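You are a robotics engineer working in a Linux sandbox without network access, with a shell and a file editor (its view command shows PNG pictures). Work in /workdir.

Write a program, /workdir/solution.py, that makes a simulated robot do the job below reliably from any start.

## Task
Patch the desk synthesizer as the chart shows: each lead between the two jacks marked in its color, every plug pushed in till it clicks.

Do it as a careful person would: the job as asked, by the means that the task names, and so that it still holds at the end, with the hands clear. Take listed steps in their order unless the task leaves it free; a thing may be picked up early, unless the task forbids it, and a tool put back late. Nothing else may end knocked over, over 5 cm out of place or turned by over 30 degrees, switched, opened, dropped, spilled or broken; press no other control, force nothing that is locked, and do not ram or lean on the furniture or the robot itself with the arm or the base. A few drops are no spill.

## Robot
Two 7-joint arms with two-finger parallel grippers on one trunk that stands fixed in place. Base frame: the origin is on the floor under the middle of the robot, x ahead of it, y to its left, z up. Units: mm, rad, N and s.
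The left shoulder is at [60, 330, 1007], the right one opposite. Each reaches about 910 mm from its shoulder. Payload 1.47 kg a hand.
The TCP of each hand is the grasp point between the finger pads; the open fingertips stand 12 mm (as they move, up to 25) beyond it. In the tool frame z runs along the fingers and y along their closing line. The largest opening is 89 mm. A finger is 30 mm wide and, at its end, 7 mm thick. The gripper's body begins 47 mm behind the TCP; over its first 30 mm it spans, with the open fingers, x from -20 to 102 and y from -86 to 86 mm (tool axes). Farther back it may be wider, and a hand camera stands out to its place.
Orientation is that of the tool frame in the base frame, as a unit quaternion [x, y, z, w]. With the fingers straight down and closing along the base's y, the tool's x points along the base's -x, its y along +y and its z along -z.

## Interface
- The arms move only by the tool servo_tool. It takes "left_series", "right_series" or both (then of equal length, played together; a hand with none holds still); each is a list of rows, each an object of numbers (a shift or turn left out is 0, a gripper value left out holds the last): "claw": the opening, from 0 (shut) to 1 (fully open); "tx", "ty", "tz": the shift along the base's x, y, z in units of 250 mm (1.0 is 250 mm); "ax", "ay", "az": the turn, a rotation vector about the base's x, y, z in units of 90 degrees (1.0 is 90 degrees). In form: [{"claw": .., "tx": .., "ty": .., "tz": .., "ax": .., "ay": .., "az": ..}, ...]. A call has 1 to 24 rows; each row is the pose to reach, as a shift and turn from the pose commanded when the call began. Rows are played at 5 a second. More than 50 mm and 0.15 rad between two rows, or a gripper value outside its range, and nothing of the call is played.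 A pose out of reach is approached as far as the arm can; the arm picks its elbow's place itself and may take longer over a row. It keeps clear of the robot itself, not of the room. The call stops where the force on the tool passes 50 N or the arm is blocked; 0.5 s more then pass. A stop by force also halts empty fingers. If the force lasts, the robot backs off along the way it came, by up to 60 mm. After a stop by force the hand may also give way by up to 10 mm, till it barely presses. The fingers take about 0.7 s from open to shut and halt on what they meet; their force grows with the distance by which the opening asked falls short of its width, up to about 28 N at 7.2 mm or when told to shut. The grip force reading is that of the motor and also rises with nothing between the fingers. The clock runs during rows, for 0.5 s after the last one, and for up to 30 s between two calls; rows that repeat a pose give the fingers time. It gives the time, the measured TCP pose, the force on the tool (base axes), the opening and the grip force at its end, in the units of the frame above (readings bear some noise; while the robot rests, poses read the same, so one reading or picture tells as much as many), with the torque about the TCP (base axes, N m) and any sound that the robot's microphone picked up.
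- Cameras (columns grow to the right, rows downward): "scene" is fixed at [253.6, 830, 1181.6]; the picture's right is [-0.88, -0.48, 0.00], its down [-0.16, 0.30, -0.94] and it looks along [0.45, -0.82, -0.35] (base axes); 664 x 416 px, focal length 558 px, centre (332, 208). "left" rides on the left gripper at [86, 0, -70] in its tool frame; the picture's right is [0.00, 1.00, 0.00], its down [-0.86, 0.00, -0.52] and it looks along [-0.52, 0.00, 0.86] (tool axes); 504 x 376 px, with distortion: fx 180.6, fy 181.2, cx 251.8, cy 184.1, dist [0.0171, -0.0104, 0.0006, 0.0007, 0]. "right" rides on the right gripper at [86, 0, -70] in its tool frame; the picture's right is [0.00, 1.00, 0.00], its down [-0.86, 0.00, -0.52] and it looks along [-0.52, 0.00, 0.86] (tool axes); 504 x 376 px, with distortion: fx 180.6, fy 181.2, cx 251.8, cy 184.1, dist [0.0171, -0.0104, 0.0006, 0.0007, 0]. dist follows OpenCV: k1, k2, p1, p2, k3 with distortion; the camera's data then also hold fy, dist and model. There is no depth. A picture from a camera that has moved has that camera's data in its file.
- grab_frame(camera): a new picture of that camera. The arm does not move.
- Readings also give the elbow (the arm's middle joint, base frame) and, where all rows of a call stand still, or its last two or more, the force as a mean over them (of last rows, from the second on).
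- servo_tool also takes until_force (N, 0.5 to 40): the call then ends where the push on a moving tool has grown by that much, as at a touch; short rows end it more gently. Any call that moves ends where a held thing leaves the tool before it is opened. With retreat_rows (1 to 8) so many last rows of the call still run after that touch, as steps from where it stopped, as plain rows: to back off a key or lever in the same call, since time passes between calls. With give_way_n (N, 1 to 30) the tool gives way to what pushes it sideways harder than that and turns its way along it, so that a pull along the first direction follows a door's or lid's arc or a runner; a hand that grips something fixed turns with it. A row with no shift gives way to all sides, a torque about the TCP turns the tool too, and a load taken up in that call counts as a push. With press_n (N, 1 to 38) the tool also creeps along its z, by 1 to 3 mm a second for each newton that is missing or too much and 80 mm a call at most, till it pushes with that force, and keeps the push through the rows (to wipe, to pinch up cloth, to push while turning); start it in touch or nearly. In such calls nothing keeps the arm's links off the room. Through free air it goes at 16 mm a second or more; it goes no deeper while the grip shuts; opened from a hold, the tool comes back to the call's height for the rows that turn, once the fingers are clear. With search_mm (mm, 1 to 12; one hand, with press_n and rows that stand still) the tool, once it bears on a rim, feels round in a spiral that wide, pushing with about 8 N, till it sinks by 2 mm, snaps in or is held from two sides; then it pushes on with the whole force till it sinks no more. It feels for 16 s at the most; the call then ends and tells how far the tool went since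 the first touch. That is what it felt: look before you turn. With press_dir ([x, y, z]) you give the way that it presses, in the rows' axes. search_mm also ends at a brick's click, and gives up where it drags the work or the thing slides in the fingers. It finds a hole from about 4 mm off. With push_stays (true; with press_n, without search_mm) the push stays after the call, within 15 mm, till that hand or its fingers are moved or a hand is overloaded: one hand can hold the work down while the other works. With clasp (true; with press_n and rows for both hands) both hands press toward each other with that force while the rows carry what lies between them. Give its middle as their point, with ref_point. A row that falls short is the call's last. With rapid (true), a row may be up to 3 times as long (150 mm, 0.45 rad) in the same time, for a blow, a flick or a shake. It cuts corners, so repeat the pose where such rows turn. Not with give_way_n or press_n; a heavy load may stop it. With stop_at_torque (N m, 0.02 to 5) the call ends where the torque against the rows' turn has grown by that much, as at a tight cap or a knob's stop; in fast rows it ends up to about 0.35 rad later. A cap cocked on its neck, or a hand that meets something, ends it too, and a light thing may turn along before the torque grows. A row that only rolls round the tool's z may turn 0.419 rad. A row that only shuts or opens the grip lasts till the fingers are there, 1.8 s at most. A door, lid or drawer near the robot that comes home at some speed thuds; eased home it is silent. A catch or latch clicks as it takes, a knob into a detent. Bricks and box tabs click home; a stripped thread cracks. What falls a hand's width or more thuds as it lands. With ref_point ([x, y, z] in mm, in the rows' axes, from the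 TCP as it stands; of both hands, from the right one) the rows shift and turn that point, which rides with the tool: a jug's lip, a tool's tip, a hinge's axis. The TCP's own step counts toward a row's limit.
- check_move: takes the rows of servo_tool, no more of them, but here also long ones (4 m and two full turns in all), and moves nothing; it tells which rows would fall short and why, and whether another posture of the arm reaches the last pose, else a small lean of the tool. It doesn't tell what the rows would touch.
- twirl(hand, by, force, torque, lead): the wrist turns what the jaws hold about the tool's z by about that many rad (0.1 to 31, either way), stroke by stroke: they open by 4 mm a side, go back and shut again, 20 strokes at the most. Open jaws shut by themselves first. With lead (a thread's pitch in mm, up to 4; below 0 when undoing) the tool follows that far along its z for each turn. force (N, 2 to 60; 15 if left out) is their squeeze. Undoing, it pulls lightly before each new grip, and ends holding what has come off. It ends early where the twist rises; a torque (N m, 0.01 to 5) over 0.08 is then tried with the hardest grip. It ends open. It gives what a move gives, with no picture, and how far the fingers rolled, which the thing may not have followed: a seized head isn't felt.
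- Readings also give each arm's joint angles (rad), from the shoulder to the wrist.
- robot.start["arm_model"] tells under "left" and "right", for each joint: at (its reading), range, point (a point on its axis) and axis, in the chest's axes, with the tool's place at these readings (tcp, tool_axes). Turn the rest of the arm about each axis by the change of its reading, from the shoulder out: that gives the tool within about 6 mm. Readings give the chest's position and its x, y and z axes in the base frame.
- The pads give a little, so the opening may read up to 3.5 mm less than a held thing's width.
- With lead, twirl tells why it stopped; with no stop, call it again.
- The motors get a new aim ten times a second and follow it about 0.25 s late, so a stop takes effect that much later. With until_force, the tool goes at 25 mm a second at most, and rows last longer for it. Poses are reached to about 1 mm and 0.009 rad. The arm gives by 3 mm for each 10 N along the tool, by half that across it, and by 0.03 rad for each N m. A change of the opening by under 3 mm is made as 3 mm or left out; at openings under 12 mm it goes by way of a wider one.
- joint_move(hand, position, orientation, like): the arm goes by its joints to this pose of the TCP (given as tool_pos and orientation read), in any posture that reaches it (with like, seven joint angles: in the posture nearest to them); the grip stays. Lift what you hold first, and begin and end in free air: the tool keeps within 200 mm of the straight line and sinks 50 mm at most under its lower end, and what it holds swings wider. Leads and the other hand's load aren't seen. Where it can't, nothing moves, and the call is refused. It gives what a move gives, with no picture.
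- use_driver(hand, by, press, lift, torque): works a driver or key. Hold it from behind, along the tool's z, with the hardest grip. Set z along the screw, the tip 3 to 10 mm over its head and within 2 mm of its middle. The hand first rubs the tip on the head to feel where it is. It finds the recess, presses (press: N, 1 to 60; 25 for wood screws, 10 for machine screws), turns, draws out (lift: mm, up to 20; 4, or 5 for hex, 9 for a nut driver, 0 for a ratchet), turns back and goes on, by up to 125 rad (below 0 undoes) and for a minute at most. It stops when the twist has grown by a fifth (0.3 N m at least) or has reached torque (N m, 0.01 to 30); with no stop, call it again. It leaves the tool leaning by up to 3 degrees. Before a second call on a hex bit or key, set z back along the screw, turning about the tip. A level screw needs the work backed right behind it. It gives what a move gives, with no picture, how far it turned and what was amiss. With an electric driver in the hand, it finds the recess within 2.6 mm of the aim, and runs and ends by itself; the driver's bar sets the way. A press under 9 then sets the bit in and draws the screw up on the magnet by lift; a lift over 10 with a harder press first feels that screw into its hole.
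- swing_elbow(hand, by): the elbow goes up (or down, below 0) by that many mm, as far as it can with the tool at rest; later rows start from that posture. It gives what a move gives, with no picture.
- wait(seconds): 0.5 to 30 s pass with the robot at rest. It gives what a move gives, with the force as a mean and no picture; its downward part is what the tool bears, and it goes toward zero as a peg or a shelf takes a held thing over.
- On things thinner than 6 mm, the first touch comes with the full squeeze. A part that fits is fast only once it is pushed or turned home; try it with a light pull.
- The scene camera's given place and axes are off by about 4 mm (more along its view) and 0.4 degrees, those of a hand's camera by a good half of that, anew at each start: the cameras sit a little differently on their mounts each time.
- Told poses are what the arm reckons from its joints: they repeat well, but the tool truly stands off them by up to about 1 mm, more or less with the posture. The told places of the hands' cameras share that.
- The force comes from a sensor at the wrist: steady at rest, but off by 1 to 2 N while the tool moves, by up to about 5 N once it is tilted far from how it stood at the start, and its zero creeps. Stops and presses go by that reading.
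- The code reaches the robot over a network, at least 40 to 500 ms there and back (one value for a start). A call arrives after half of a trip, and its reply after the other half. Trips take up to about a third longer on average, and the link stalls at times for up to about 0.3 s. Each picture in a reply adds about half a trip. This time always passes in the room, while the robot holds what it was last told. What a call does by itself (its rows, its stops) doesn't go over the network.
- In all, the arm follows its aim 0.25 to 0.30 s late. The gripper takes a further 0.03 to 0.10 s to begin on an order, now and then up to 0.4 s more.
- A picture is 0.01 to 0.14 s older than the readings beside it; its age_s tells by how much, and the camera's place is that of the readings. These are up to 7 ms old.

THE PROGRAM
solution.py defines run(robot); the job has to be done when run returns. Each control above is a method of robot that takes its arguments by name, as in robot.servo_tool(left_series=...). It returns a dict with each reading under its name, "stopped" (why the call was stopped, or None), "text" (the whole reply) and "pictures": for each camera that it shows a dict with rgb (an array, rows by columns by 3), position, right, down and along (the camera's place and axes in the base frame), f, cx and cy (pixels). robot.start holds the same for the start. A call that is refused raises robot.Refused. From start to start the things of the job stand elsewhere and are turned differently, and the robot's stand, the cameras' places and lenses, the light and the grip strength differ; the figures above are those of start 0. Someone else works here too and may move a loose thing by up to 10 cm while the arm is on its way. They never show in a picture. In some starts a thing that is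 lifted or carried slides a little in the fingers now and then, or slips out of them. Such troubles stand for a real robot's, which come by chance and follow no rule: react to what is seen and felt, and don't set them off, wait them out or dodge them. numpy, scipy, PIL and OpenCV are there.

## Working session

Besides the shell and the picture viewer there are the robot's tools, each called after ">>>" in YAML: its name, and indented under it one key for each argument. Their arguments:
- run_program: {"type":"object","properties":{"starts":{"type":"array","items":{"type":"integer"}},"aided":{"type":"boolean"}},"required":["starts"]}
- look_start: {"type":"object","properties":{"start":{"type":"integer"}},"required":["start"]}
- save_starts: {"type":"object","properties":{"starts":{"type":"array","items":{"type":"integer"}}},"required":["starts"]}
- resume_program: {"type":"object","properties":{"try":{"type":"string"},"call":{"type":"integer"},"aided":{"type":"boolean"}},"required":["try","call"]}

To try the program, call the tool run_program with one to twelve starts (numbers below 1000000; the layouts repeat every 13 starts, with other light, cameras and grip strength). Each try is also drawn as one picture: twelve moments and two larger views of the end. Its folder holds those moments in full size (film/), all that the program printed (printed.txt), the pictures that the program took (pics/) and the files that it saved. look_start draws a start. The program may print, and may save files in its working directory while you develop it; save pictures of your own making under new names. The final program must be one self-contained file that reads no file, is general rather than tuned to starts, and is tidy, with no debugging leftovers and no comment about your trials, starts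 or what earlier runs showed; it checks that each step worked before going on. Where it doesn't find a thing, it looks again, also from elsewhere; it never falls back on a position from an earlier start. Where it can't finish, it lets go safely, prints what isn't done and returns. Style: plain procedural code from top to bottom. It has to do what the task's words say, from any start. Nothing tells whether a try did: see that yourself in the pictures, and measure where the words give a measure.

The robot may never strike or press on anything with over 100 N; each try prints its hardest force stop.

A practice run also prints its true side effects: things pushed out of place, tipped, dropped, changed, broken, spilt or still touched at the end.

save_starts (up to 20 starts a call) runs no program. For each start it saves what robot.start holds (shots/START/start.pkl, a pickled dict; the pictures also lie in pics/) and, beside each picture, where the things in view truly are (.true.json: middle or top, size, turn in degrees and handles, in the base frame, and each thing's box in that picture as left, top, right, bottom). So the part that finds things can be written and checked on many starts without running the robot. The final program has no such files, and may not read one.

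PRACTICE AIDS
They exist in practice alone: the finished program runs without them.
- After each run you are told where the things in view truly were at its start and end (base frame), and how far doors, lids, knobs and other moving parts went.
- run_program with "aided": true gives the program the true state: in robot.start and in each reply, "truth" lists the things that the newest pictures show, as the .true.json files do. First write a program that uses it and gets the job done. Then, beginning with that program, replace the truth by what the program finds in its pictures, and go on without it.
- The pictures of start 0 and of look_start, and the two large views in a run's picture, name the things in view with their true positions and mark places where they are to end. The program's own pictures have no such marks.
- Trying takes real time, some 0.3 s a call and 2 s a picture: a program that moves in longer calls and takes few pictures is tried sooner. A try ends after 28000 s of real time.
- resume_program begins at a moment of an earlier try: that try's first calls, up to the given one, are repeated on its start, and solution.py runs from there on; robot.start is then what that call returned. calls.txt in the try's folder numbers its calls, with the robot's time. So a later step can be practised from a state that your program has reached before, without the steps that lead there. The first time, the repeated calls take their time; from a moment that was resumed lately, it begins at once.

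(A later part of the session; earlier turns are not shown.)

```bash
cd /workdir && cat src/p5_job.py | head -450
```

```text
# ---------------------------------------------------------------- finding the things

def look_at_table(hand, outward=350.0, height=950.0):
    take_posture(hand, np.array([620.0, outward * SIDE[hand], height]), tilted(0, np.radians(35)), WRIST_LOWERED)
    set_fingers(hand, 89)
    state["tables"][hand] = look(hand, 'table')
    return state["tables"][hand]


def front_views(hand, panel):
    """Pictures of the panel from before its front edge, where no cable stands in the hand's way."""
    side = SIDE[hand]
    axes = tilted(panel[3] / 2 - 0.35 * side, np.radians(66))
    views = [look_from(hand, on_panel(panel, [-side * outward, -115, 65]), axes, 89, 'front') for outward in (-60, 30, 120)]
    rest(hand)
    return views


def find_panel(hand, play):
    """The panel's place: roughly from the first viewpoint that shows its design, then closely from its marks."""
    for outward, swing, tilt in ((60, 25, 62), (190, 30, 68), (-60, 35, 68), (300, 40, 72)):
        axes = tilted(np.radians(-swing * SIDE[hand]), np.radians(tilt))
        panel = search_panel(look_from(hand, np.array([540.0, outward * SIDE[hand], 940.0]), axes, 89, 'panel'))
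        if panel is not None:
            views = front_views(hand, panel)
            panel = max((fit_panel([view], panel, 18, play) for view in views), key=lambda fit: fit[2])[0]
            panel, _, count = fit_panel(views, panel, 6, play)
            LOG('found panel', count)  #DBG
            if count >= 15:
                return panel
    raise Trouble("the synthesizer is not to be seen")


def survey():
    """Find the panel, learn how the cameras sit on their mounts, and give the jacks of each colour on the chart."""
    for hand in SIDE:
        look_at_table(hand)
        rest(hand)
    for _ in range(3):
        panel, views = find_panel("left", 1.0), []
        for hand, side in SIDE.items():
            for outward, back, up, swing, tilt in ((110, -20, 50, 10, 55), (0, -20, 90, -25, 55), (-50, -80, 55, -35, 75),
                                                   (70, -70, 45, -15, 72), (50, -60, 115, -10, 85)):
                axes = tilted(panel[3] + np.radians(side * swing), np.radians(tilt))
                views.append(look_from(hand, on_panel(panel, [-side * outward, back, up]), axes, 89, 'sv'))
            rest(hand)
        state["panel"], errors, count = fit_panel(views, panel, 8, 1.0)
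        LOG('survey', count)  #DBG
        for view in views[::-1] if count >= 70 else []:
            reading = read_chart(remounted(view, errors[view["hand"]]), table_height())
            if reading:
                patch, state["chart"] = reading
                state["mounts"] = errors
                return patch
    raise Trouble("the panel and the chart could not be made out")


def table_height():
    return state["panel"][2] - PANEL_RISE


def gap_to_case(points):
    """How far the points lie from the synthesizer, seen from above."""
    flat = (points - state["panel"][:3]) @ board_axes(state["panel"][3])[:2].T
    return np.linalg.norm(np.maximum(abs(flat) - [189, 87], 0), axis=-1)


def choose_hold(lead, view):
    """The best place to pinch a lead on the table: in reach, free, at the right length from a plug, and not missed before."""
    plugs = lying_plugs(view, lead["colour"])
    spots = grid(np.arange(496, 900, 2), np.arange(-720, 721, 2), [table_height() + 2])
    spots, directions, merits = cable_holds([view], lead["colour"], spots[on_open_table(view, spots)])
    if not len(spots):
        return {"merit": -np.inf}
    tilts = np.full(len(spots), 2.0)
    for tilt in np.radians(np.arange(40, 3, -4)):
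        wrists = spots + 70 * UP + (HAND_LENGTH + 25) * (np.cos(tilt) * UP - np.sin(tilt) * directions)
        tilts[np.linalg.norm(wrists - shoulder(view["hand"]), axis=1) < ARM_REACH] = tilt
    lengths, steps = along_cable(spots, np.reshape([plug[0] for plug in plugs], (-1, 3)))
    under_case = np.any((gap_to_case(spots) < 14) & (lengths < 210))
    aheads = np.where(np.sum(steps * directions, 1) < 0, -1, 1)
    merits = merits - ramp(abs(lengths - HOLD_LENGTH), 0, 40) - 0.8 * (lengths > 210) - 0.15 * (aheads < 0)
    merits = merits - 1.5 * ramp(gap_to_case(spots), 50, 32) - tilts ** 2
    for spot in lead["missed"]:
        merits = merits - 0.7 * (np.linalg.norm(spots - spot, axis=1) < 15)
    best = merits.argmax()
    LOG('hold', view['hand'], lead["colour"], merits[best], lengths[best], gap_to_case(spots[best]), np.degrees(tilts[best]), aheads[best], under_case, spots[best], directions[best])  #DBG
    return {"merit": merits[best] + 3 * (min(plugs[0][2], 0.85) - 0.85 if plugs else -0.25), "spot": spots[best],
            "direction": directions[best], "tilt": tilts[best], "ahead": aheads[best], "under case": under_case,
            "fits": abs(lengths[best] - HOLD_LENGTH) < 28, "seen from": view["position"]}


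def find_hold(lead):
    """The hand that can pinch a lead, and where. Each hand looks from several places if need be."""
    for hand in sorted(SIDE, key=lambda hand: -choose_hold(lead, state["tables"][hand])["merit"]):
        for outward, height, least in ((350, 950, 0.1), (470, 950, -0.2), (220, 1030, -0.4), (380, 1000, -1.8)):
            hold = choose_hold(lead, look_at_table(hand, outward, height))
            if hold["merit"] > least:
                return hand, hold
        rest(hand)
    raise Trouble("the lead is not to be seen on the table")


def watching_pose(place, azimuth, distance):
    """The pose from which a hand's camera sees a place, with the TCP that far from it."""
    return place - distance * heading(azimuth) + (10 + 0.25 * distance) * UP, tilted(azimuth, LEVEL_TILT)


def watch(hand, place, azimuth, distance, tag=''):
    return look_from(hand, *watching_pose(place, azimuth, distance), 70, tag)


def find_hanging(hand, colour, place, span, azimuth):
    """Middle and axis of the lowest plug that hangs within span of a place, once it is still."""
    for attempt in range(4):
        views = [watch(hand, place, azimuth + swing + attempt % 2 * np.sign(azimuth) / 6, 115, 'far_' + colour) for swing in (0.3, -0.3)]
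        plug = hanging_plug(views, colour, place, span)
        if plug:
            views = [watch(hand, plug[0], azimuth + swing, 65, 'close_' + colour) for swing in (-0.4, 0.4, 0)]
            plug = hanging_plug(views, colour, plug[0], (24, 24, 15))
            if plug and plug[2] < 0.1 + 0.02 * attempt:
                return plug[:2]
        call("wait", seconds=2)
    raise Trouble("no hanging plug is to be seen")


# ---------------------------------------------------------------- holding the cable

# Where a pinched cable lies in the tool frame, and how far from a plug's middle it is best pinched.
PINCH = np.array([-5.0, 0.0, 22.0])
HOLD_LENGTH = 133.0


def pinch_point(hand):
    position, axes = pose(hand)
    return position + axes @ PINCH


def pinching_pose(spot, direction, tilt):
    """The pose in which the fingertips stand on both sides of a cable: on the table, or well below a raised cable."""
    axes = tilted(np.arctan2(direction[1], direction[0]), tilt)
    return np.append(spot[:2], max(spot[2] - 14, table_height())) - 5 * direction - axes @ [-15, 0, 25], axes


def holding_pose(lead, point):
    """The pose in which the holder has its cable at a point, with the shorter end toward the other hand."""
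    side = SIDE[lead["holder"]]
    for tilt in np.radians(np.arange(30, 76, 3)):
        along = tilted(np.radians(-30 * side), tilt)[:, 2]
        if np.linalg.norm(point - shoulder(lead["holder"]) - (HAND_LENGTH + PINCH[2]) * along) < ARM_REACH - 10:
            break
    across = lead["ahead"] * unit(np.cross(along, heading(np.radians(-80 * side))))
    axes = np.column_stack([np.cross(across, along), across, along])
    return point - axes @ PINCH, axes


def pinch(hand, colour, hold):
    """Find a cable's place and height from close by, and shut the fingertips on it. Tells whether they have it."""
    spot, direction = hold["spot"], hold["direction"]
    position, axes = pinching_pose(spot, direction, hold["tilt"])
    go({hand: (position + 130 * UP, axes)}, width=30)
    views = [look_from(hand, position + 65 * UP + shift * axes[:, 1], axes, None, 'near_' + colour) for shift in (-25, 25, 0)]
    sight = (hold["seen from"] - spot) / (hold["seen from"] - spot)[2]
    nearby = grid(np.arange(-6, 7, 3), np.arange(-9, 10), np.arange(0, 43, 3)) @ [direction, np.cross(UP, direction), sight]
    spots, directions, merits = cable_holds(views, colour, spot + nearby)
    LOG('near0', len(spots), float(merits.max(initial=-9)))  #DBG
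    if not np.any(merits > -0.3):
        return False
    best = np.argmax(merits + spots[:, 2] / 100)
    LOG('near', spots[best] - spot, directions[best], merits[best])  #DBG
    position, axes = pinching_pose(spots[best], directions[best] * np.sign(directions[best] @ direction), hold["tilt"])
    go({hand: (position + 45 * UP, axes)}, width=14)
    go({hand: (position + 8 * UP, axes)}, speed=80)
    for _ in range(2):
        move({hand: (position - 4 * UP, axes)}, until_force=2.5)
        LOG('touch', pose(hand)[0] - position, force(hand))  #DBG
        if pose(hand)[0][2] < position[2] + 1.8:
            set_fingers(hand, 0)
            break
    LOG('picked', opening(hand))  #DBG
    return holds_cable(hand)


def lift_lead(lead):
    """Take a lead off the table by its cable, so that its plugs hang beside the panel."""
    hand, hold = find_hold(lead)
    if not pinch(hand, lead["colour"], hold):
        lead["missed"].append(hold["spot"])
        set_fingers(hand, 16)
        go({hand: (pose(hand)[0] + 130 * UP, pose(hand)[1])})
        raise Trouble("the fingers missed the cable")
    lead.update(holder=hand, ahead=hold["ahead"], missed=[])
    position, axes = pose(hand)
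    go({hand: (position + 45 * UP, axes)}, speed=100)
    if hold["under case"]:
        # Drawn out sideways, a cable that runs under the case does not drag it along.
        go({hand: (position + 60 * UP + [0, 180 * SIDE[hand], 0], axes)}, speed=80)
    LOG('raised', opening(hand), force(hand))  #DBG
    outward = max(pose(hand)[0][1] * SIDE[hand], state["panel"][1] * SIDE[hand] + 270)
    for height in (1000, 1240):
        go({hand: holding_pose(lead, np.array([620.0, outward * SIDE[hand], height]))}, speed=160)
        if not holds_cable(hand):
            raise Trouble("the cable has slipped out")
    look(hand, 'up_' + lead['colour'])  #DBG
    LOG('lifted', opening(hand), force(hand), state["reading"][hand + "_joint angles"])  #DBG
    if not hold["fits"]:
        raise Trouble("it has to be laid out and taken again")
    rest(OTHER[hand])


def over_panel(right, back, up):
    """A direction given in the panel's axes."""
    return unit(np.array([right, back, up], float) @ board_axes(state["panel"][3]))


def sleeve_top(jack):
    return on_panel(state["panel"], JACKS[jack] + (BODY_FRONT - SLEEVE_END) * UP)


def support_pose(lead, sleeve, way):
    """The holder's pose that keeps the cable up from a plug's sleeve, as nearly along way as the seated end allows."""
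    point = sleeve + lead["legs"][-1] * way
    if len(lead["legs"]) == 2:
        seated = sleeve_top(lead["seated"][0])
        for share in np.linspace(0, 1, 41):
            point = sleeve + lead["legs"][1] * unit((1 - share) * way + share * unit(seated - sleeve))
            if np.linalg.norm(point - seated) < lead["legs"][0]:
                break
    return holding_pose(lead, point)


def lean_back(lead):
    """Lean the arch of a plugged lead toward the panel's back, and let it go."""
    hand = lead["holder"]
    if holds_cable(hand):
        go({hand: support_pose(lead, sleeve_top(lead["seated"][-1]), over_panel(-0.3 * SIDE[hand], 1, 0.45))}, speed=100)
    release_cable(lead)


def release_cable(lead):
    """Open the holder and bring it up and to its side."""
    hand, lead["holder"] = lead["holder"], None
    set_fingers(hand, 30)
    position, axes = pose(hand)
    clear = np.append(position[:2] - 100 * axes[:2, 2], max(position[2] + 40, 1020))
    go({hand: (clear, axes)}, speed=150)
    go({hand: (np.array([620.0, 350.0 * SIDE[hand], 1020.0]), tilted(0, np.radians(35)))})


def put_down(hand):
    """Lay the lead that hangs from a hand out on the freest strip of the table at that hand's side, and open the fingers."""
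    view = state["tables"][hand]
    lanes = SIDE[hand] * np.arange(state["panel"][1] * SIDE[hand] + 300, 501, 10)
    strip = grid(np.arange(540, 800, 3), np.arange(-45, 46, 3), [table_height()])
    y = lanes[sample(lead_map(view), view, strip + np.outer(lanes, [0, 1, 0])[:, None]).sum(1).argmin()]
    position, axes = pose(hand)
    LOG('put down', y)  #DBG
    for place in (np.append(position[:2], 1200), [620, y, 1200], [690, y, 1060], [650, y, table_height() + 60], [545, y, table_height() + 50]):
        go({hand: (np.array(place, float), axes)}, speed=130)
    set_fingers(hand, 30)


# ---------------------------------------------------------------- inserting a plug

# Where a plug's middle is held for inserting it: ahead of the TCP and below it.
GRIP_AHEAD, GRIP_BELOW = 10.0, 15.0
PIN_LENGTH = PIN_TIP - BODY_FRONT


def catching_pose(middle, axis, azimuth):
    """The pose in which the fingers take a hanging plug, level enough for the camera to pass its cable."""
    lean = np.cross(-UP, axis)
    leaning = turn(lean * np.arcsin(np.linalg.norm(lean)) / max(np.linalg.norm(lean), 1e-9))
    tilt = WORK_TILT + np.clip(-axis @ heading(azimuth), 0, 0.1)
    return middle + leaning @ (GRIP_BELOW * UP - GRIP_AHEAD * heading(azimuth)), leaning @ tilted(azimuth, tilt)


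def catch(lead):
    """Take the next plug of the held lead from the air, and note how long its end of the cable is."""
    holder, hand = lead["holder"], OTHER[lead["holder"]]
    azimuth = -0.7 * SIDE[hand]
    if lead["seated"]:
        first, length = lead["seated"][0], lead["legs"][0]
        offset = np.array([-15 * SIDE[hand], -85 - JACKS[first, 1]])
        point = sleeve_top(first) + length * over_panel(*offset, np.sqrt(length ** 2 - offset @ offset))
        place, span = point + [0, 35 * SIDE[hand], length - 315], (60, 60, 45)
    else:
        point = np.array([650.0, 30.0 * SIDE[holder], 1240.0])
        place, span = point - 220 * UP, (80, 80, 57)
        go({holder: holding_pose(lead, point)}, speed=160)
    go({holder: holding_pose(lead, point), hand: watching_pose(place, azimuth + 0.3, 115)}, speed=140)
    if not holds_cable(holder):
        raise Trouble("the cable has slipped out")
    middle, axis = find_hanging(hand, lead["colour"], place, span, azimuth)
    length = np.linalg.norm(middle + SLEEVE_END * axis - pinch_point(holder)) - 5
    lead["legs"][len(lead["seated"]):] = [length]
    LOG('legs', np.array(lead['legs']))  #DBG
    if not lead["seated"] and not 168 < length < 232:
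        raise Trouble("it has to be laid out and taken again")
    position, axes = catching_pose(middle, axis, azimuth)
    go({hand: (position - 45 * heading(azimuth), axes)}, width=30)
    go({hand: (position, axes)}, speed=100)
    set_fingers(hand, 0)
    position, axes = pose(hand)
    LOG('caught', opening(hand), (middle - position) @ axes, axis @ axes, 'from pinch', middle - pinch_point(holder), axis)  #DBG
    if not holds_plug(hand):
        raise Trouble("the fingers missed the plug")
    state["held"][hand] = (middle - position) @ axes * [1, 0, 1], unit(axis @ axes * [1, 0, 1])


def plug_pose(hand, tip, azimuth):
    """The pose in which a hand holds its plug upright with the pin's tip at a place."""
    middle, axis = state["held"][hand]
    axes = tilted(azimuth, np.arctan2(-axis[0], axis[2]))
    return tip + PIN_TIP * UP - axes @ middle, axes


def work_azimuth(hand, jack):
    """The way in which a hand points at a jack: as nearly from the front as the arm reaches."""
    for inward in np.radians([15, 20, 25, 30, 35]):
        azimuth = state["panel"][3] / 2 - SIDE[hand] * inward
        wrist = on_panel(state["panel"], JACKS[jack] + 26 * UP) - (HAND_LENGTH + GRIP_AHEAD) * tilted(azimuth, WORK_TILT)[:, 2]
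        if np.linalg.norm(wrist - shoulder(hand)) < ARM_REACH - 15:
            break
    return azimuth


def carry(lead, tip, azimuth, follow=0.0):
    """Bring the held plug's tip to a place. The holder comes along and stands ready for the plug to sink by follow."""
    holder, hand = lead["holder"], OTHER[lead["holder"]]
    way = over_panel(0.3 * SIDE[hand], 0.2, 1) if lead["seated"] else over_panel(0.1 * SIDE[hand], 0.12, 1)
    go({hand: plug_pose(hand, tip, azimuth), holder: support_pose(lead, tip + (PIN_TIP - SLEEVE_END - follow) * UP, way)}, speed=140)
    if not holds_plug(hand):
        raise Trouble("the plug has slipped out")
    if not lead["seated"] and not holds_cable(holder):
        raise Trouble("the cable has slipped out")


def aim(lead, jack, azimuth):
    """Bring the held plug just over a jack. Gives the jack's place as the same hand's camera sees it between the fingers."""
    hand, panel = OTHER[lead["holder"]], state["panel"]
    hole = on_panel(panel, JACKS[jack])
    carry(lead, on_panel(panel, [JACKS[jack, 0], -90, max(pose(hand)[0][2] - hole[2] - 140, 65)]), azimuth)
    carry(lead, hole + 50 * UP, azimuth)
    holes = find_holes(look(hand, 'above_' + lead['colour']), panel, 0.45)
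    gaps = np.linalg.norm(holes - hole, axis=1)
    LOG('hole', holes[gaps.argmin()] - hole if len(holes) else None, len(holes))  #DBG
    if np.any(gaps < 3.5):
        hole = holes[gaps.argmin()]
    elif jack not in lead["hidden"]:
        lead["hidden"].append(jack)
        raise Trouble("the jack does not show at its place")
    carry(lead, hole + 12 * UP, azimuth, 12 + PIN_LENGTH)
    look(hand, 'hover_' + lead['colour'])  #DBG
    return hole


def push(hand, free, limit, lowest):
    """Push straight down, giving way to side forces, till a click, a force limit or a lowest height of the TCP."""
    axes = pose(hand)[1]
    for _ in range(16):
        load = force(hand) - free
        if state["clicked"] or load[2] > limit or pose(hand)[0][2] < lowest:
            break
        shift, spin = np.array([0.2 * load[0], 0.2 * load[1], -3.5]), step_to(hand, pose(hand)[0], axes)[1]
        call("servo_tool", **{hand + "_series": [row(shift / 2, spin / 2), row(shift, spin)]})
        LOG('push', pose(hand)[0] - state['seat'], force(hand) - free)  #DBG


def ease(hand, free):
    """Give way till the hand barely presses."""
    for _ in range(5):
        load = force(hand) - free
        if np.linalg.norm(load) < 4:
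            break
        call("servo_tool", **{hand + "_series": [row(load * [0.2, 0.2, 0.5])]})


def enter(hand, hole, azimuth, free):
    """Lower the pin into its hole, feeling for it if it lands on the rim. Tells whether it is in."""
    rim = plug_pose(hand, hole, azimuth)[0][2]
    move({hand: plug_pose(hand, hole - 8 * UP, azimuth)}, speed=20, until_force=6)
    LOG('down', pose(hand)[0] - state['seat'], force(hand) - free)  #DBG
    touch = pose(hand)[0][2]

    def inside():
        return state["clicked"] or pose(hand)[0][2] < max(rim - 7.5, min(rim - 3, touch - 2.3))

    if touch < rim - 2:
        push(hand, free, 8, rim - 8)
    if not inside():
        ease(hand, free)
        call("servo_tool", **{hand + "_series": [{}] * 10}, press_n=9, search_mm=5, press_dir=[0, 0, -1])
        LOG('search', pose(hand)[0] - state['seat'], force(hand) - free)  #DBG
    return inside()


def insert(lead, jack):
    """Push the held plug into a jack till it clicks, and draw the hand back."""
    hand = OTHER[lead["holder"]]
    azimuth = work_azimuth(hand, jack)
    hole = aim(lead, jack, azimuth)
    for _ in range(2):
        move({hand: plug_pose(hand, hole + 3 * UP, azimuth)})
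    call("wait", seconds=0.5)
    free, state["clicked"] = force(hand), False
    seat, axes = plug_pose(hand, hole - PIN_LENGTH * UP, azimuth)
    state['seat'] = seat  #DBG
    if not enter(hand, hole, azimuth, free):
        ease(hand, free)
        carry(lead, hole + 50 * UP, azimuth)
        raise Trouble("the pin did not find its hole")
    lead["seated"].append(jack)
    push(hand, free, 25, seat[2] - 4)
    ease(hand, free)
    for _ in range(2):
        if not state["clicked"]:
            # Shut on the sleeve, the fingers bear on the body's shoulder and cannot slide along the plug.
            set_fingers(hand, 20)
            go({hand: (np.append(pose(hand)[0][:2], seat[2] + 28), axes)}, speed=80)
            set_fingers(hand, 0)
            LOG('shoulder', opening(hand))  #DBG
            push(hand, free, 40, seat[2] + 10)
            ease(hand, free)
    if state["clicked"]:
        lead["clicked"].append(jack)
    set_fingers(hand, 20)
    position = pose(hand)[0]
    go({hand: (position - 45 * heading(azimuth) + 8 * UP, axes)}, speed=100)
    go({hand: (position - 110 * heading(azimuth) + 70 * UP, axes)})


# ---------------------------------------------------------------- the job

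def back_out(lead):
    """Free the working hand, and lay the lead back on the table unless one of its plugs is in."""
    holder, hand = lead["holder"], OTHER[lead["holder"]]
    if not holds_cable(holder):
        release_cable(lead)
        if holds_plug(hand) and not lead["seated"]:
            put_down(hand)
    set_fingers(hand, 30)
    position, axes = pose(hand)
    go({hand: (position - 70 * unit(axes[:, 2] * [1, 1, 0]) + 30 * UP, axes)}, speed=120)
    rest(hand)
    if lead["holder"] and not lead["seated"]:
        put_down(holder)
        release_cable(lead)
    elif lead["holder"] and len(lead["seated"]) == 1:
        point = sleeve_top(lead["seated"][0]) + (lead["legs"][0] - 15) * over_panel(-0.3 * SIDE[holder], 0.15, 1)
```

```bash
cd /workdir && sed -n 450,520p src/p5_job.py; cat src/p3_plug.py src/p1_cam.py
```

```text
        point = sleeve_top(lead["seated"][0]) + (lead["legs"][0] - 15) * over_panel(-0.3 * SIDE[holder], 0.15, 1)
        go({holder: holding_pose(lead, point)}, speed=100)


def patch_lead(colour, jacks):
    """Put both plugs of a lead into their jacks, the one on the holder's side first. Gives the jacks in which a plug clicked."""
    lead = {"colour": colour, "holder": None, "seated": [], "clicked": [], "legs": [], "missed": [], "hidden": []}
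    state['lead'] = lead  #DBG
    for _ in range(12):
        try:
            if lead["holder"]:
                hand = OTHER[lead["holder"]]
                back_out(lead)
                state["panel"] = find_panel(hand, 0.2)
            if lead["seated"] and not lead["holder"]:
                break
            if not lead["holder"]:
                lift_lead(lead)
            for jack in jacks[::SIDE[lead["holder"]]]:
                if jack not in lead["seated"]:
                    catch(lead)
                    insert(lead, jack)
            hand = OTHER[lead["holder"]]
            lean_back(lead)
            look(hand, 'end_' + colour)  #DBG
            rest(hand)
            break
        except Trouble as trouble:
            print(f"{colour} lead: {trouble}")
            LOG('TROUBLE', colour, str(trouble), opening('left'), opening('right'))  #DBG
            look('left', 'trouble'); look('right', 'trouble')  #DBG
    if lead["holder"]:
        back_out(lead)
    if lead["holder"]:
        lean_back(lead)
    return lead["clicked"]


def next_colour(patch):
    """The lead to do next. A module's back jack has to be filled before its front jacks, which hide it from the hand."""
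    def rank(colour):
        backs = {jack // 3 for other in patch if other != colour for jack in patch[other] if jack % 3 == 0}
        blocking = any(jack // 3 in backs for jack in patch[colour])
        return blocking, all(jack % 3 for jack in patch[colour]), np.ptp(JACKS[patch[colour], 0])

    return min(patch, key=rank)


def run(robot):
    state.update(robot=robot, reading=robot.start, mounts={hand: np.zeros(6) for hand in SIDE}, tables={}, held={}, clicked=False)
    state["robot"] = Spy(robot)  #DBG
    try:
        patch = survey()
        while patch:
            colour = next_colour(patch)
            print(colour, len(patch_lead(colour, patch.pop(colour))), end='; ')
        for hand in SIDE:
            rest(hand)
        for hand in SIDE:
            front_views(hand, state["panel"])
    except Trouble as trouble:
        LOG('TROUBLE fatal', str(trouble))  #DBG
        print(trouble)
# ---------------------------------------------------------------- plugs

def plug_scores(views, maps, middles, axis):
    """How well a plug with this axis shows at each of the middles: body and cable coloured, flanks and front not."""
    body = [(s, t) for s in (-12, -5, 1, 7) for t in (-3.5, 0, 3.5)]
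    flanks = [(s, t) for s in (-12, -3, 7) for t in (-9.5, 9.5)]
    front, neck, tail = [(19, -3), (19, 3), (25, 0)], [(-25, -7), (-25, 7)], [(-22, 0), (-28, 0), (-34, 0)]
    parts = ((body, 0.8), (flanks, -0.6), (front, -0.4), (neck, -0.25), (tail, 0.2))
    spots = np.vstack([part for part, _ in parts])
    weights = np.concatenate([np.full(len(part), weight / len(part)) for part, weight in parts])
    scores = []
    for view, image in zip(views, maps):
        sideways = unit(np.cross(axis, middles - view["position"]))
        scores.append(sample(image, view, middles[:, None] + spots[:, :1] * axis + spots[:, 1:] * sideways[:, None]) @ weights)
    return (np.mean(scores, 0) + np.min(scores, 0)) / 2


def find_plugs(views, colour, middles, axes):
    """The plugs of a colour that show in all views at one of the middles, best first, each as (middle, axis, score)."""
    maps = [colour_map(view, colour) for view in views]
    for view, image in zip(views, maps):
        middles = middles[sample(cv2.blur(image, (4, 4)), view, middles) > 0.55]
    if not len(middles):
        return []
    middles = middles[::1 + len(middles) // 6000]
    scores = np.array([plug_scores(views, maps, middles, axis) for axis in axes])
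    plugs = []
    while len(plugs) < 2 and scores.max() > 0.45:
        i, j = np.unravel_index(scores.argmax(), scores.shape)
        plugs.append((middles[j], axes[i], scores[i, j]))
        scores[:, np.linalg.norm(middles - middles[j], axis=1) < 22] = 0
    return plugs


def rod_cover(view, directions, middle, axis, start, end, radius, softness):
    """How far, from 0 to 1, each ray of a camera is covered by a rod along the axis."""
    offset = view["position"] - middle
    cosine = directions @ axis
    sine = np.sqrt(np.maximum(1 - cosine ** 2, 1e-4))
    miss = abs(np.cross(directions, axis) @ offset) / sine
    nearest = (offset @ axis - cosine * (directions @ offset)) / sine ** 2
    bulge = np.sqrt(np.maximum(radius ** 2 - miss ** 2, 0.25)) * abs(cosine)
    edges = np.array([radius - miss, (nearest - start) * sine + bulge, (end - nearest) * sine + bulge])
    return np.prod(0.5 + 0.5 * np.tanh(edges / softness), 0)


def pixels_around(view, points, margin):
    """The picture's pixels that lie within a margin of the points' outline."""
    mask = np.zeros(view["rgb"].shape[:2], np.uint8)
    outline = cv2.convexHull(np.clip(project(view, points), -999, 999).round().astype(np.int32))
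    cv2.fillConvexPoly(mask, outline, 1)
    cv2.polylines(mask, [outline], True, 1, 2 * int(margin))
    return np.argwhere(mask)[:, ::-1]


def fit_plug(views, colour, middle, axis):
    """Fit a plug's outline to the views. Gives its middle, its axis and the misfit."""
    patches = []
    for view in views:
        pixel_size = np.linalg.norm(middle - view["position"]) / view["f"]
        pixels = pixels_around(view, middle + np.outer([-18, 12], axis), 12 / pixel_size)
        if len(pixels):
            patches.append((view, rays(view, pixels), colour_map(view, colour)[pixels[:, 1], pixels[:, 0]], pixel_size))

    def pose(x):
        return middle + x[:3], unit(axis + x[3:6] / 30)

    def residuals(x):
        errors = []
        for view, directions, seen, pixel_size in patches:
            rods = ((BODY_BACK - x[6], BODY_FRONT + x[6], BODY_RADIUS + x[6]), (SLEEVE_END, 0, 3.4 + x[6]), (-45, 0, 2 + x[6]))
            cover = np.max([rod_cover(view, directions, *pose(x), *rod, pixel_size) for rod in rods], 0)
            errors.append((cover - seen) * pixel_size)
        return np.concatenate(errors + [x * 0.05])

    x = least_squares(residuals, np.zeros(7), loss="soft_l1", f_scale=0.3, max_nfev=30).x
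    # Colour that is missing inside the outline counts in full; colour around it may be a cable behind the plug.
    errors = residuals(x)[:-7]
    return *pose(x), np.sum(errors ** 2 * np.where(errors > 0, 1, 0.3)) / (312 * len(patches))


LEVEL_AXES = np.array([heading(angle) for angle in np.radians(np.arange(0, 360, 10))])
HANGING_AXES = unit(grid(np.arange(-0.75, 0.8, 0.25), np.arange(-0.75, 0.8, 0.25), [-1]))


def on_open_table(view, points):
    """Which of the points are neither under nor behind the synthesizer or the chart in a view."""
    panel, chart = state["panel"], state["chart"]
    sight = view["position"] - points
    hidden = np.zeros(len(points), bool)
    for height in np.linspace(0, PANEL_RISE - BODY_RADIUS + 2, 4):
        passing = (points + sight * height / sight[:, 2:] - panel[:3]) @ board_axes(panel[3]).T
        hidden |= np.all(abs(passing[:, :2]) < [190, 88], 1)
    board = board_axes(chart[3], np.pi / 2 - chart[4])
    start, way = (points - chart[:3]) @ board.T, sight @ board.T
    crossing = start[:, 0] - way[:, 0] * start[:, 2] / way[:, 2]
    return ~hidden & ((start[:, 2] > 0) | (abs(crossing) > 215))


def lying_plugs(view, colour):
    """The plugs of a colour that lie on the table in a view, best first, each as (middle, axis, score)."""
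    middles = grid(np.arange(470, 1000, 2), np.arange(-720, 721, 2), [table_height() + BODY_RADIUS])
    plugs = find_plugs([view], colour, middles[on_open_table(view, middles)], LEVEL_AXES)
    LOG('lying', colour, [(m.round(1).tolist(), round(float(e), 2)) for m, a, e in plugs])  #DBG
    return [plug for plug in plugs if plug[2] > max(0.6, plugs[0][2] - 0.25)]


def hanging_plug(views, colour, near, span):
    """The lowest plug of a colour that hangs free within span of a place, as (middle, axis, misfit), or None."""
    middles = near + grid(*[np.arange(-reach, reach + 1, 3) for reach in span])
    plugs = [fit_plug(views, colour, middle, axis) for middle, axis, _ in find_plugs(views, colour, middles, HANGING_AXES)]
    LOG('hanging', colour, *[x for plug in plugs for x in plug])  #DBG
    plugs = [plug for plug in plugs if plug[2] < 0.2 and plug[0][2] > state["panel"][2] + 45]
    return min(plugs, key=lambda plug: 30 * (plug[0][2] > min(other[0][2] for other in plugs) + 15) + 400 * plug[2], default=None)


# ---------------------------------------------------------------- cables

def cable_holds(views, colour, spots):
    """Those of the spots at which a lead's cable shows in all views, its directions there and how good each is to pinch.

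    The directions are level and point away from the shoulder."""
    owns = [colour_map(sharpened(view), colour) for view in views]
    for view, own in zip(views, owns):
        spots = spots[sample(own, view, spots) > 0.4]
    spots = spots[::1 + len(spots) // 3000]

    def strip(images, directions, lengths, widths):
        offsets = grid(lengths, widths)
        points = spots[:, None] + offsets[:, :1] * directions[:, None] + offsets[:, 1:] * np.cross(UP, directions)[:, None]
        return np.array([sample(image, view, points) for image, view in zip(images, views)])

    axes = np.array([heading(angle) for angle in np.radians(np.arange(-90, 90, 5))])
    along, footprint = np.arange(-16, 17, 4), np.arange(-8, 28, 2)
    lines = np.array([(strip(owns, axis, along, [-1, 0, 1]).mean(2) - strip(owns, axis, along, [-4.5, 4.5]).mean(2)).min(0)
                      for axis in axes[:, None]])
    directions = axes[lines.argmax(0)]
    directions *= np.sign(np.sum(directions * (spots - shoulder(views[0]["hand"])), 1))[:, None]

    # The fingertips must come down neither on another lead nor on this one's other end.
    beside = strip([lead_map(view) for view in views], directions, footprint, [-14, -12, -10, -8, -6.5, 6.5, 8, 10, 12, 14])
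    crowded = ramp(beside.min(0).sum(1), 1, 8)

    # The table's edge draws a line too, but the ground on its two sides differs.
    warmth = [np.log((view["rgb"][..., 0] + np.float32(10)) / (view["rgb"][..., 2] + np.float32(10))) for view in views]
    step = abs(np.mean(strip(warmth, directions, along, [8, 11, 14]) - strip(warmth, directions, along, [-8, -11, -14]), (0, 2)))
    return spots, directions, lines.max(0) - 1.2 * crowded - 0.6 * ramp(step, 0.2, 0.45)


def along_cable(spots, ends):
    """For each spot of a cable, how far it is along the cable to the nearest of the ends, and the first step on that way."""
    points = np.vstack([spots, ends])
    gaps = cdist(points, points)
    costs = np.where(gaps < 45, gaps + 0.2 + 1.5 * np.maximum(gaps - 14, 0), 0)
    lengths, previous, _ = dijkstra(costs, indices=range(len(spots), len(points)), min_only=True, return_predecessors=True)
    return lengths[:len(spots)], points[np.maximum(previous[:len(spots)], 0)] - spots


# ---------------------------------------------------------------- pictures

def remounted(view, error):
    """The view with its camera shifted and turned by a mounting error (six numbers, camera axes)."""
    return dict(view, position=view["position"] + error[:3] @ view["axes"], axes=turn(error[3:]) @ view["axes"])


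def project(view, points):
    seen = (points - view["position"]) @ view["axes"].T
    depth = np.maximum(seen[..., 2], 1e-3)
    x, y = seen[..., 0] / depth, seen[..., 1] / depth
    k1, k2, p1, p2, _ = view["dist"]
    r2 = np.minimum(x * x + y * y, 3.6)
    radial = 1 + k1 * r2 + k2 * r2 * r2
    column = view["cx"] + view["f"] * (x * radial + 2 * p1 * x * y + p2 * (r2 + 2 * x * x))
    row = view["cy"] + view["fy"] * (y * radial + 2 * p2 * x * y + p1 * (r2 + 2 * y * y))
    return np.stack([column, row], -1)


def rays(view, pixels):
    lens = np.array([[view["f"], 0, view["cx"]], [0, view["fy"], view["cy"]], [0, 0, 1]])
    flat = cv2.undistortPoints(pixels.reshape(-1, 1, 2).astype(float), lens, np.array(view["dist"], float))[:, 0]
    return unit(np.column_stack([flat, np.ones(len(flat))]) @ view["axes"])


def sample(image, view, points):
    """The image's values where the points show in the view, and 0 outside it."""
    pixels = np.clip(project(view, points), -9, 9999).astype(np.float32).reshape(-1, 2)
    padded = np.resize(pixels, (len(pixels) // 1024 + 1, 1024, 2))
    values = cv2.remap(image, padded, None, cv2.INTER_LINEAR)
    return values.reshape(-1, *image.shape[2:])[:len(pixels)].reshape(*points.shape[:-1], *image.shape[2:])


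def hsv(view):
    return cv2.split(cv2.cvtColor(view["rgb"].astype(np.float32) / 255, cv2.COLOR_RGB2HSV))


def ramp(value, start, end):
    return np.clip((value - start) / (end - start), 0, 1)


def sharpened(view):
    """The view with thin lines set off more strongly from their ground, so that far cables keep their colour."""
    ground = cv2.medianBlur(view["rgb"], 9).astype(np.float32)
    return dict(view, rgb=np.clip(ground + 1.8 * (cv2.GaussianBlur(view["rgb"].astype(np.float32), (0, 0), 0.5) - ground), 0, 255))


def colour_map(view, colour):
    """For each pixel, from 0 to 1, how well it matches a lead's colour."""
    hue, saturation, value = hsv(view)
    middle, width = HUES[colour]
    off = abs((hue - middle + 180) % 360 - 180)
    match = ramp(off, width + 2, width - 2) * ramp(value, 0.08, 0.16)
    if colour == "yellow":
        return match * ramp(hue, 35, 43) * ramp(saturation, 0.18, 0.28)
    if colour != "orange":
        palest = 0.42 if colour == "red" else 0.22
        return match * ramp(saturation, palest, palest + 0.18)
    # Orange shares its hue with wood, but is brighter or more saturated than the wood around it.
    wood = match * (saturation > 0.28) * (saturation < 0.64) + np.float32(1e-6)

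    def around(image):
        return (cv2.blur(image * wood, (71, 71)) + 0.05 * np.mean(image * wood)) / (cv2.blur(wood, (71, 71)) + 0.05 * wood.mean())

    red, green, _ = cv2.split(view["rgb"].astype(np.float32) + 5)
    brighter = np.log(np.maximum(red / around(red), green / around(green)))
    excess = 0.9 * ramp(brighter, 0.1, 0.3) + np.clip(saturation - around(saturation) - 0.07, 0, 1) / 0.15
    glare = (value > 0.98) & (saturation < 0.62) & (abs(hue - 42) < 8)
    return np.maximum(match, glare) * np.clip(excess + np.minimum(brighter, 0), 0, 1) * ramp(saturation, 0.26, 0.36)


def lead_map(view):
    """For each pixel, from 0 to 1, whether something thin in any lead's colour stands out from its ground."""
    logs = np.log(view["rgb"] + np.float32(10)) - np.log(cv2.medianBlur(view["rgb"], 31) + np.float32(10))
    return ramp(np.max([colour_map(view, colour) for colour in HUES], 0), 0.5, 0.9) * ramp(abs(logs).max(2), 0.2, 0.35)
```

```bash
cd /workdir && ls runs | tail -12; grep -v " look " runs/033_start15/log.txt | cut -c1-220 | grep -v " push " | tail -150
```

```text
032_start3
032_start5
032_start6
032_start8
033_start14
033_start15
033_start16
033_start18
033_start19
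033_start20
033_start21
033_start25
 510.8 hanging red [613.86, -11.48, 899.43] [0.0, -0.11, -0.99] 0.06
 510.8 legs [187.68, 94.59]
 515.4 caught 12.1 [-11.9, 0.11, 13.31] [-0.97, -0.0, 0.24] from pinch [5.9, -40.45, -117.31] [0.0, -0.11, -0.99]
 519.9 hole [-0.41, -0.4, -0.0] 3
 526.5    ! servo_tool stopped in row 5 (right hand): the force on the tool changed by as much as was asked; the  None
 526.5 down [0.0, -0.43, 15.07] [-0.3, -0.6, 0.1]
 529.4    ! servo_tool stopped in row 10 (right hand): it sank and bears again, or is held from two sides; the co None
 529.4 search [-0.6, -1.03, 8.97] [-0.4, -0.4, 1.1]
 535.7    ! servo_tool None snap
 555.8 posture right [0.18, 0.433, -0.634, 2.522, -1.026, -1.468, 0.36] [224.0, -331.7, 1255.1]
 555.8 lying yellow []
 555.8 hold left yellow -2.37 inf 96.14 4.0 1 False [534.0, 142.0, 742.04] [0.91, 0.42, 0.0]
 555.8 lying yellow [([760.0, -332.0, 746.0], 0.96), ([742.0, -372.0, 746.0], 0.95)]
 555.8 hold right yellow 0.68 131.47 63.26 4.0 1 True [614.0, -362.0, 742.04] [1.0, -0.09, 0.0]
 559.3 posture right [0.052, 0.028, -0.08, 2.335, 0.106, 0.168, -0.127] [121.2, -331.0, 1297.9]
 560.7 lying yellow [([748.0, -374.0, 746.0], 0.97), ([754.0, -332.0, 746.0], 0.96)]
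 560.7 hold right yellow 0.69 133.82 63.15 4.0 1 False [618.0, -362.0, 742.04] [1.0, -0.09, 0.0]
 567.6 near0 94 0.92
 567.6 near [5.98, -0.52, 0.0] [1.0, -0.09, 0.0] 0.92498016
 572.1    ! servo_tool stopped in row 2 (right hand): the force on the tool changed by as much as was asked; the  None
 572.1 touch [0.33, 0.24, 0.67] [-0.4, 0.2, 0.6]
 573.2 picked 3.3
 574.8 raised 3.3 [-0.6, 0.2, -0.2]
 582.7 lifted 3.3 [-0.5, 0.3, -0.6] [-0.297, -0.094, 0.007, 1.58, 0.56, 1.168, -1.923]
 585.7 posture left [0.005, 0.387, -0.449, 2.534, -1.047, -1.401, 0.307] [215.0, 352.1, 1260.0]
 597.6 hanging yellow [654.22, -51.27, 1007.02] [-0.02, 0.1, -0.99] 0.07 [654.34, -51.18, 1004.94] [0.17, -0.07, -0.98] 0.04
 604.6 hanging yellow [655.36, -52.04, 1006.71] [0.02, 0.07, -1.0] 0.08 [655.47, -52.36, 1007.05] [-0.01, 0.05, -1.0] 0.11
 604.6 legs [204.72]
 609.3 caught 12.1 [-10.7, 0.19, 13.58] [-0.96, -0.01, 0.29] from pinch [5.41, -21.8, -233.65] [0.02, 0.07, -1.0]
 614.8 hole [-0.42, -0.14, -0.0] 1
 621.8    ! servo_tool stopped in row 6 (left hand): the force on the tool changed by as much as was asked; the c None
 621.8 down [-0.27, -1.2, 15.33] [0.0, -0.4, 0.2]
 626.6    ! servo_tool stopped in row 10 (left hand): it sank and bears again, or is held from two sides; the com None
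 626.6 search [-3.37, 0.7, 7.53] [-0.5, -0.5, 0.7]
 633.9    ! servo_tool None snap
 647.1 hanging yellow [613.32, -193.38, 915.52] [0.11, 0.1, -0.99] 0.07 [627.05, -197.33, 898.29] [0.65, -0.25, -0.71] 0.13
 654.2 hanging yellow [612.3, -193.65, 915.52] [0.08, 0.15, -0.99] 0.02 [612.04, -193.58, 915.86] [0.1, 0.15, -0.98] 0.01
 654.2 legs [204.72, 82.9]
 658.9 caught 12.1 [-11.7, -0.13, 14.04] [-0.95, -0.0, 0.3] from pinch [10.98, 36.46, -106.18] [0.1, 0.15, -0.98]
 662.4 hole [-0.32, 0.98, 0.0] 5
 669.5 down [0.33, -1.76, 10.51] [1.6, -2.7, 2.8]
 676.8    ! servo_tool None snap
 698.4 posture left [0.347, 0.513, -0.808, 2.506, -0.99, -1.559, 0.417] [238.1, 306.0, 1245.1]
 698.4 lying purple []
 698.4 lying purple [([662.0, -388.0, 746.0], 1.0), ([662.0, -450.0, 746.0], 0.99)]
 698.4 hold right purple 0.9 132.97 107.57 4.0 1 False [532.0, -384.0, 742.04] [1.0, 0.09, 0.0]
 700.7 posture right [-0.227, 0.031, 0.197, 2.335, 0.093, 0.166, -0.119] [121.1, -333.9, 1297.8]
 702.0 lying purple [([662.0, -388.0, 746.0], 1.0), ([662.0, -450.0, 746.0], 1.0)]
 702.0 hold right purple 0.95 132.5 146.02 4.0 1 False [534.0, -430.0, 742.04] [1.0, 0.0, 0.0]
 708.7 near0 70 0.94
 708.7 near [-3.0, 1.0, 0.0] [1.0, 0.0, 0.0] 0.93621844
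 713.3    ! servo_tool stopped in row 2 (right hand): the force on the tool changed by as much as was asked; the  None
 713.3 touch [-0.02, 0.5, 0.77] [-0.6, 0.3, 0.6]
 714.4 picked 3.3
 716.0 raised 3.3 [-0.7, 0.5, 0.2]
 723.7 lifted 3.3 [-0.6, 0.5, -0.4] [-0.492, -0.068, 0.079, 1.567, 0.663, 1.196, -2.084]
 724.9 posture left [0.293, 0.483, -0.749, 2.513, -1.002, -1.527, 0.394] [233.0, 315.1, 1248.3]
 737.6 hanging purple [652.06, -38.87, 1009.5] [0.03, 0.05, -1.0] 0.02 [651.99, -38.9, 1009.65] [-0.0, 0.06, -1.0] 0.03
 744.7 hanging purple [651.46, -38.86, 1009.26] [0.06, 0.04, -1.0] 0.03 [651.44, -38.97, 1009.44] [-0.0, 0.05, -1.0] 0.05
 744.7 legs [199.82]
 749.4 caught 12.3 [-11.41, -0.97, 14.13] [-0.95, -0.0, 0.31] from pinch [1.29, -8.54, -230.04] [0.06, 0.04, -1.0]
 753.6 hole [-0.55, 0.25, 0.0] 5
 760.7 down [-1.01, -0.8, 8.82] [-1.8, -0.4, 3.7]
 764.9    ! servo_tool None snap
 776.2 hanging purple [615.85, -105.69, 914.67] [0.07, 0.11, -0.99] 0.03 [615.61, -105.61, 915.06] [0.06, 0.11, -0.99] 0.04
 783.2 hanging purple [614.0, -105.52, 914.88] [0.09, 0.09, -0.99] 0.05
 783.2 legs [199.82, 92.15]
 787.9 caught 12.8 [-11.12, 0.11, 13.92] [-0.95, 0.0, 0.31] from pinch [10.54, 39.87, -114.55] [0.09, 0.09, -0.99]
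 791.4 hole [-0.52, 0.14, 0.0] 5
 798.5 down [0.05, -0.95, 9.26] [-2.4, 0.2, 3.6]
 802.6    ! servo_tool None snap
 822.4 posture left [0.415, 0.541, -0.876, 2.506, -0.963, -1.581, 0.447] [241.0, 294.1, 1241.1]
 822.4 lying orange [([588.0, 322.0, 746.0], 0.99), ([606.0, 358.0, 746.0], 0.99)]
 822.4 hold left orange 0.62 123.52 346.69 4.0 1 False [496.0, 408.0, 742.04] [0.94, -0.34, 0.0]
 822.4 lying orange []
 822.4 hold right orange -1.68 inf 52.51 4.0 1 False [642.0, -352.0, 742.04] [0.0, -1.0, 0.0]
 825.7 posture left [-0.021, 0.03, -0.007, 2.335, 0.101, 0.164, -0.122] [120.9, 332.2, 1298.1]
 827.1 lying orange [([588.0, 322.0, 746.0], 1.0), ([606.0, 358.0, 746.0], 0.98)]
 827.1 hold left orange 0.64 123.52 346.69 4.0 1 False [496.0, 408.0, 742.04] [0.94, -0.34, 0.0]
 834.0 near0 106 0.98
 834.0 near [-0.34, -0.94, 0.0] [0.94, -0.34, 0.0] 0.9849535
 838.6    ! servo_tool stopped in row 2 (left hand): the force on the tool changed by as much as was asked; the c None
 838.6 touch [-0.38, -0.45, 0.27] [0.1, -0.6, -0.5]
 839.7 picked 3.3
 841.3 raised 2.9 [0.3, -0.6, -0.6]
 848.2 lifted 2.9 [0.6, -0.3, -1.3] [-0.126, -0.075, -0.202, 1.555, 0.564, 1.189, -1.958]
 848.2 TROUBLE orange the robot refused joint_move: it found no way there; nothing moved 2.9 29.9
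 855.0 posture right [-0.003, 0.393, -0.438, 2.536, -1.04, -1.408, 0.297] [216.1, -353.1, 1260.0]
 855.0 put down 188.33
 881.5 design [685.0, -110.0, 796.7, 0.0] 1.82
 889.5 posture right [-0.026, 0.38, -0.414, 2.539, -1.044, -1.393, 0.293] [213.0, -354.9, 1261.0]
 889.5 panel [688.95, -111.33, 796.73] -1.52 [-0.0, -0.0, -0.0] [-0.0, -0.0, 0.0] [-0.0, 0.07, 0.44] [0.0, 0.0, -0.0] [11] 0.1
 889.5 panel [689.01, -111.73, 796.73] -1.54 [-0.0, -0.0, -0.0] [-0.0, -0.0, 0.0] [-0.0, 0.08, 0.52] [0.0, -0.0, 0.0] [13] 0.09
 889.5 panel [688.78, -111.79, 796.74] -1.54 [0.0, 0.0, 0.0] [0.0, 0.0, 0.0] [-0.0, 0.09, 0.65] [0.01, -0.01, 0.01] [14] 0.1
 889.5 panel [688.94, -111.77, 796.77] -1.56 [-0.0, -0.0, 0.0] [-0.0, -0.0, 0.0] [0.0, 0.06, 0.4] [0.01, -0.04, -0.01] [11, 13, 14] 0.19
 889.5 found panel 38
 889.5 lying orange [([588.0, 322.0, 746.1], 1.0), ([606.0, 358.0, 746.1], 0.98)]
 889.5 hold left orange 0.64 123.52 346.75 4.0 1 False [496.0, 408.0, 742.07] [0.94, -0.34, 0.0]
 889.5 lying orange []
 889.5 hold right orange -1.68 inf 52.42 4.0 1 False [642.0, -352.0, 742.07] [0.0, -1.0, 0.0]
 892.1 posture left [-2.449, -0.04, 2.428, 2.332, 0.211, 0.175, -0.209] [120.9, 324.1, 1297.9]
 893.6 lying orange [([644.0, 112.0, 746.1], 1.0), ([718.0, 132.0, 746.1], 1.0)]
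 893.6 hold left orange 0.79 132.85 140.6 4.0 1 False [614.0, 220.0, 742.07] [0.34, -0.94, 0.0]
 902.2 near0 129 0.93
 902.2 near [1.11, -5.98, 0.0] [0.26, -0.97, 0.0] 0.92812675
 906.8    ! servo_tool stopped in row 2 (left hand): the force on the tool changed by as much as was asked; the c None
 906.8 touch [-0.04, 1.52, -0.05] [0.0, 0.6, 0.1]
 907.9 picked 3.5
 909.5 raised 3.5 [0.0, -0.1, -1.0]
 915.7 lifted 3.5 [0.7, -0.3, -1.5] [-2.206, 0.166, 2.435, 1.621, 0.106, 0.993, -1.346]
 916.9 posture right [-0.026, 0.38, -0.412, 2.539, -1.044, -1.393, 0.291] [213.0, -354.9, 1261.0]
 926.6 hanging orange [625.5, 36.66, 1032.32] [-0.22, 0.08, -0.97] 0.02 [625.5, 36.64, 1032.22] [-0.2, 0.08, -0.98] 0.02
 933.5 hanging orange [626.67, 37.81, 1030.7] [-0.2, 0.08, -0.98] 0.02
 933.5 legs [180.19]
 938.1 caught 11.7 [-12.38, -0.29, 12.51] [-0.98, 0.0, 0.21] from pinch [-23.38, 7.33, -209.11] [-0.2, 0.08, -0.98]
 942.4 hole [-0.36, -0.03, -0.0] 5
 949.3 down [1.06, -0.96, 9.89] [-0.6, -2.8, 4.9]
 955.6    ! servo_tool None snap
 968.6 hanging orange [663.81, -127.21, 911.67] [0.58, 0.16, -0.8] 0.05 [635.83, -93.83, 808.37] [-0.02, -0.03, -1.0] 0.06
 976.3 hanging orange [664.29, -128.19, 911.91] [0.59, 0.15, -0.79] 0.04 [662.37, -129.1, 914.52] [0.58, 0.13, -0.81] 0.06
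 976.3 legs [180.19, 87.73]
 979.4    ! servo_tool stopped in row 8 (right hand): the arm was blocked; the commanded pose is now the measured None
 980.4    ! servo_tool stopped in row 3 (right hand): the arm was blocked (forearm on something outside); the com None
 980.4 short [(array([31.92750481, 28.12851898, -4.04400479]), array([ 9.08956339e-05, -5.02369640e-03,  3.68522965e-03]))] [[-0.157, 1.045, 0.239, 2.025, -0.75, -1.646, -0.368]]
 981.4    ! servo_tool stopped in row 2 (right hand): the arm was blocked (forearm on something outside); the com None
 981.4 short [(array([30.72750481, 27.42851898, -3.94400479]), array([-0.00147158, -0.00535871,  0.00475157]))] [[-0.159, 1.047, 0.243, 2.021, -0.75, -1.642, -0.367]]
 981.4 TROUBLE orange a hand could not get to its place 3.5 29.9
 986.6 posture right [-0.986, 0.407, 0.565, 2.583, -1.105, -1.115, 0.089] [170.1, -445.0, 1258.9]
 991.7 design [685.0, -110.0, 796.7, 0.0] 1.58
 999.9 posture right [-0.909, 0.391, 0.485, 2.573, -1.115, -1.138, 0.113] [174.1, -437.2, 1260.1]
 999.9 panel [688.67, -111.65, 796.71] -1.5 [-0.0, 0.0, -0.0] [0.0, -0.0, 0.0] [-0.0, 0.03, 0.17] [-0.0, -0.0, 0.0] [10] 0.12
 999.9 panel [689.06, -112.38, 796.72] -1.57 [0.0, -0.0, -0.0] [-0.0, -0.0, 0.0] [-0.0, 0.05, 0.33] [0.0, -0.0, 0.0] [12] 0.09
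 999.9 panel [688.62, -111.96, 796.72] -1.52 [0.0, -0.0, 0.0] [-0.0, 0.0, -0.0] [-0.0, 0.04, 0.22] [0.0, -0.01, 0.0] [14] 0.09
 999.9 panel [688.82, -112.1, 796.73] -1.55 [-0.0, -0.0, 0.0] [-0.0, 0.0, 0.0] [-0.0, 0.02, 0.16] [0.0, -0.03, -0.0] [10, 12, 14] 0.29
 999.9 found panel 36
1005.9 hanging orange [634.51, -150.34, 897.65] [0.31, -0.1, -0.94] 0.04 [634.52, -150.72, 896.88] [0.39, 0.01, -0.92] 0.02
1012.9 hanging orange [634.87, -150.95, 897.72] [0.29, -0.13, -0.95] 0.02
1012.9 legs [180.19, 94.24]
1017.7 caught 12.3 [-11.68, -0.14, 13.89] [-0.95, 0.0, 0.31] from pinch [30.76, -43.2, -111.98] [0.29, -0.13, -0.95]
1021.5 hole [-0.49, 0.09, 0.0] 1
1029.0    ! servo_tool stopped in row 6 (right hand): the force on the tool changed by as much as was asked; the  None
1029.0 down [0.68, -0.89, 10.87] [1.6, -1.4, 0.3]
1035.4    ! servo_tool None snap
1048.0 short [(array([-1.34817259, -2.54451277, 11.6       ]), array([-0.01395773, -0.00158552, -0.00152553]))] [[-1.908, -0.585, 2.573, 1.733, 0.288, -0.054, -1.063]]
1053.9 short [(array([  2.2,   2.9, -15.7]), array([ 0.00170114,  0.01745568, -0.01204673]))] [[-1.262, -0.298, 1.183, 2.201, 0.618, 0.48, -0.463]]
1057.0 posture right [-1.223, 0.475, 0.806, 2.592, -1.129, -0.998, 0.04] [152.0, -474.0, 1251.1]
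1060.2 posture left [0.003, 0.389, -0.442, 2.539, -1.038, -1.405, 0.298] [214.9, 352.1, 1260.0]
1061.2 posture right [-1.222, 0.476, 0.805, 2.592, -1.126, -1.004, 0.028] [152.8, -474.0, 1251.1]
1072.5 posture left [-0.059, 0.379, -0.382, 2.539, -1.049, -1.386, 0.29] [212.2, 359.1, 1260.9]
1081.1 posture right [-1.251, 0.492, 0.834, 2.595, -1.124, -0.986, 0.017] [150.0, -479.1, 1249.0]
```

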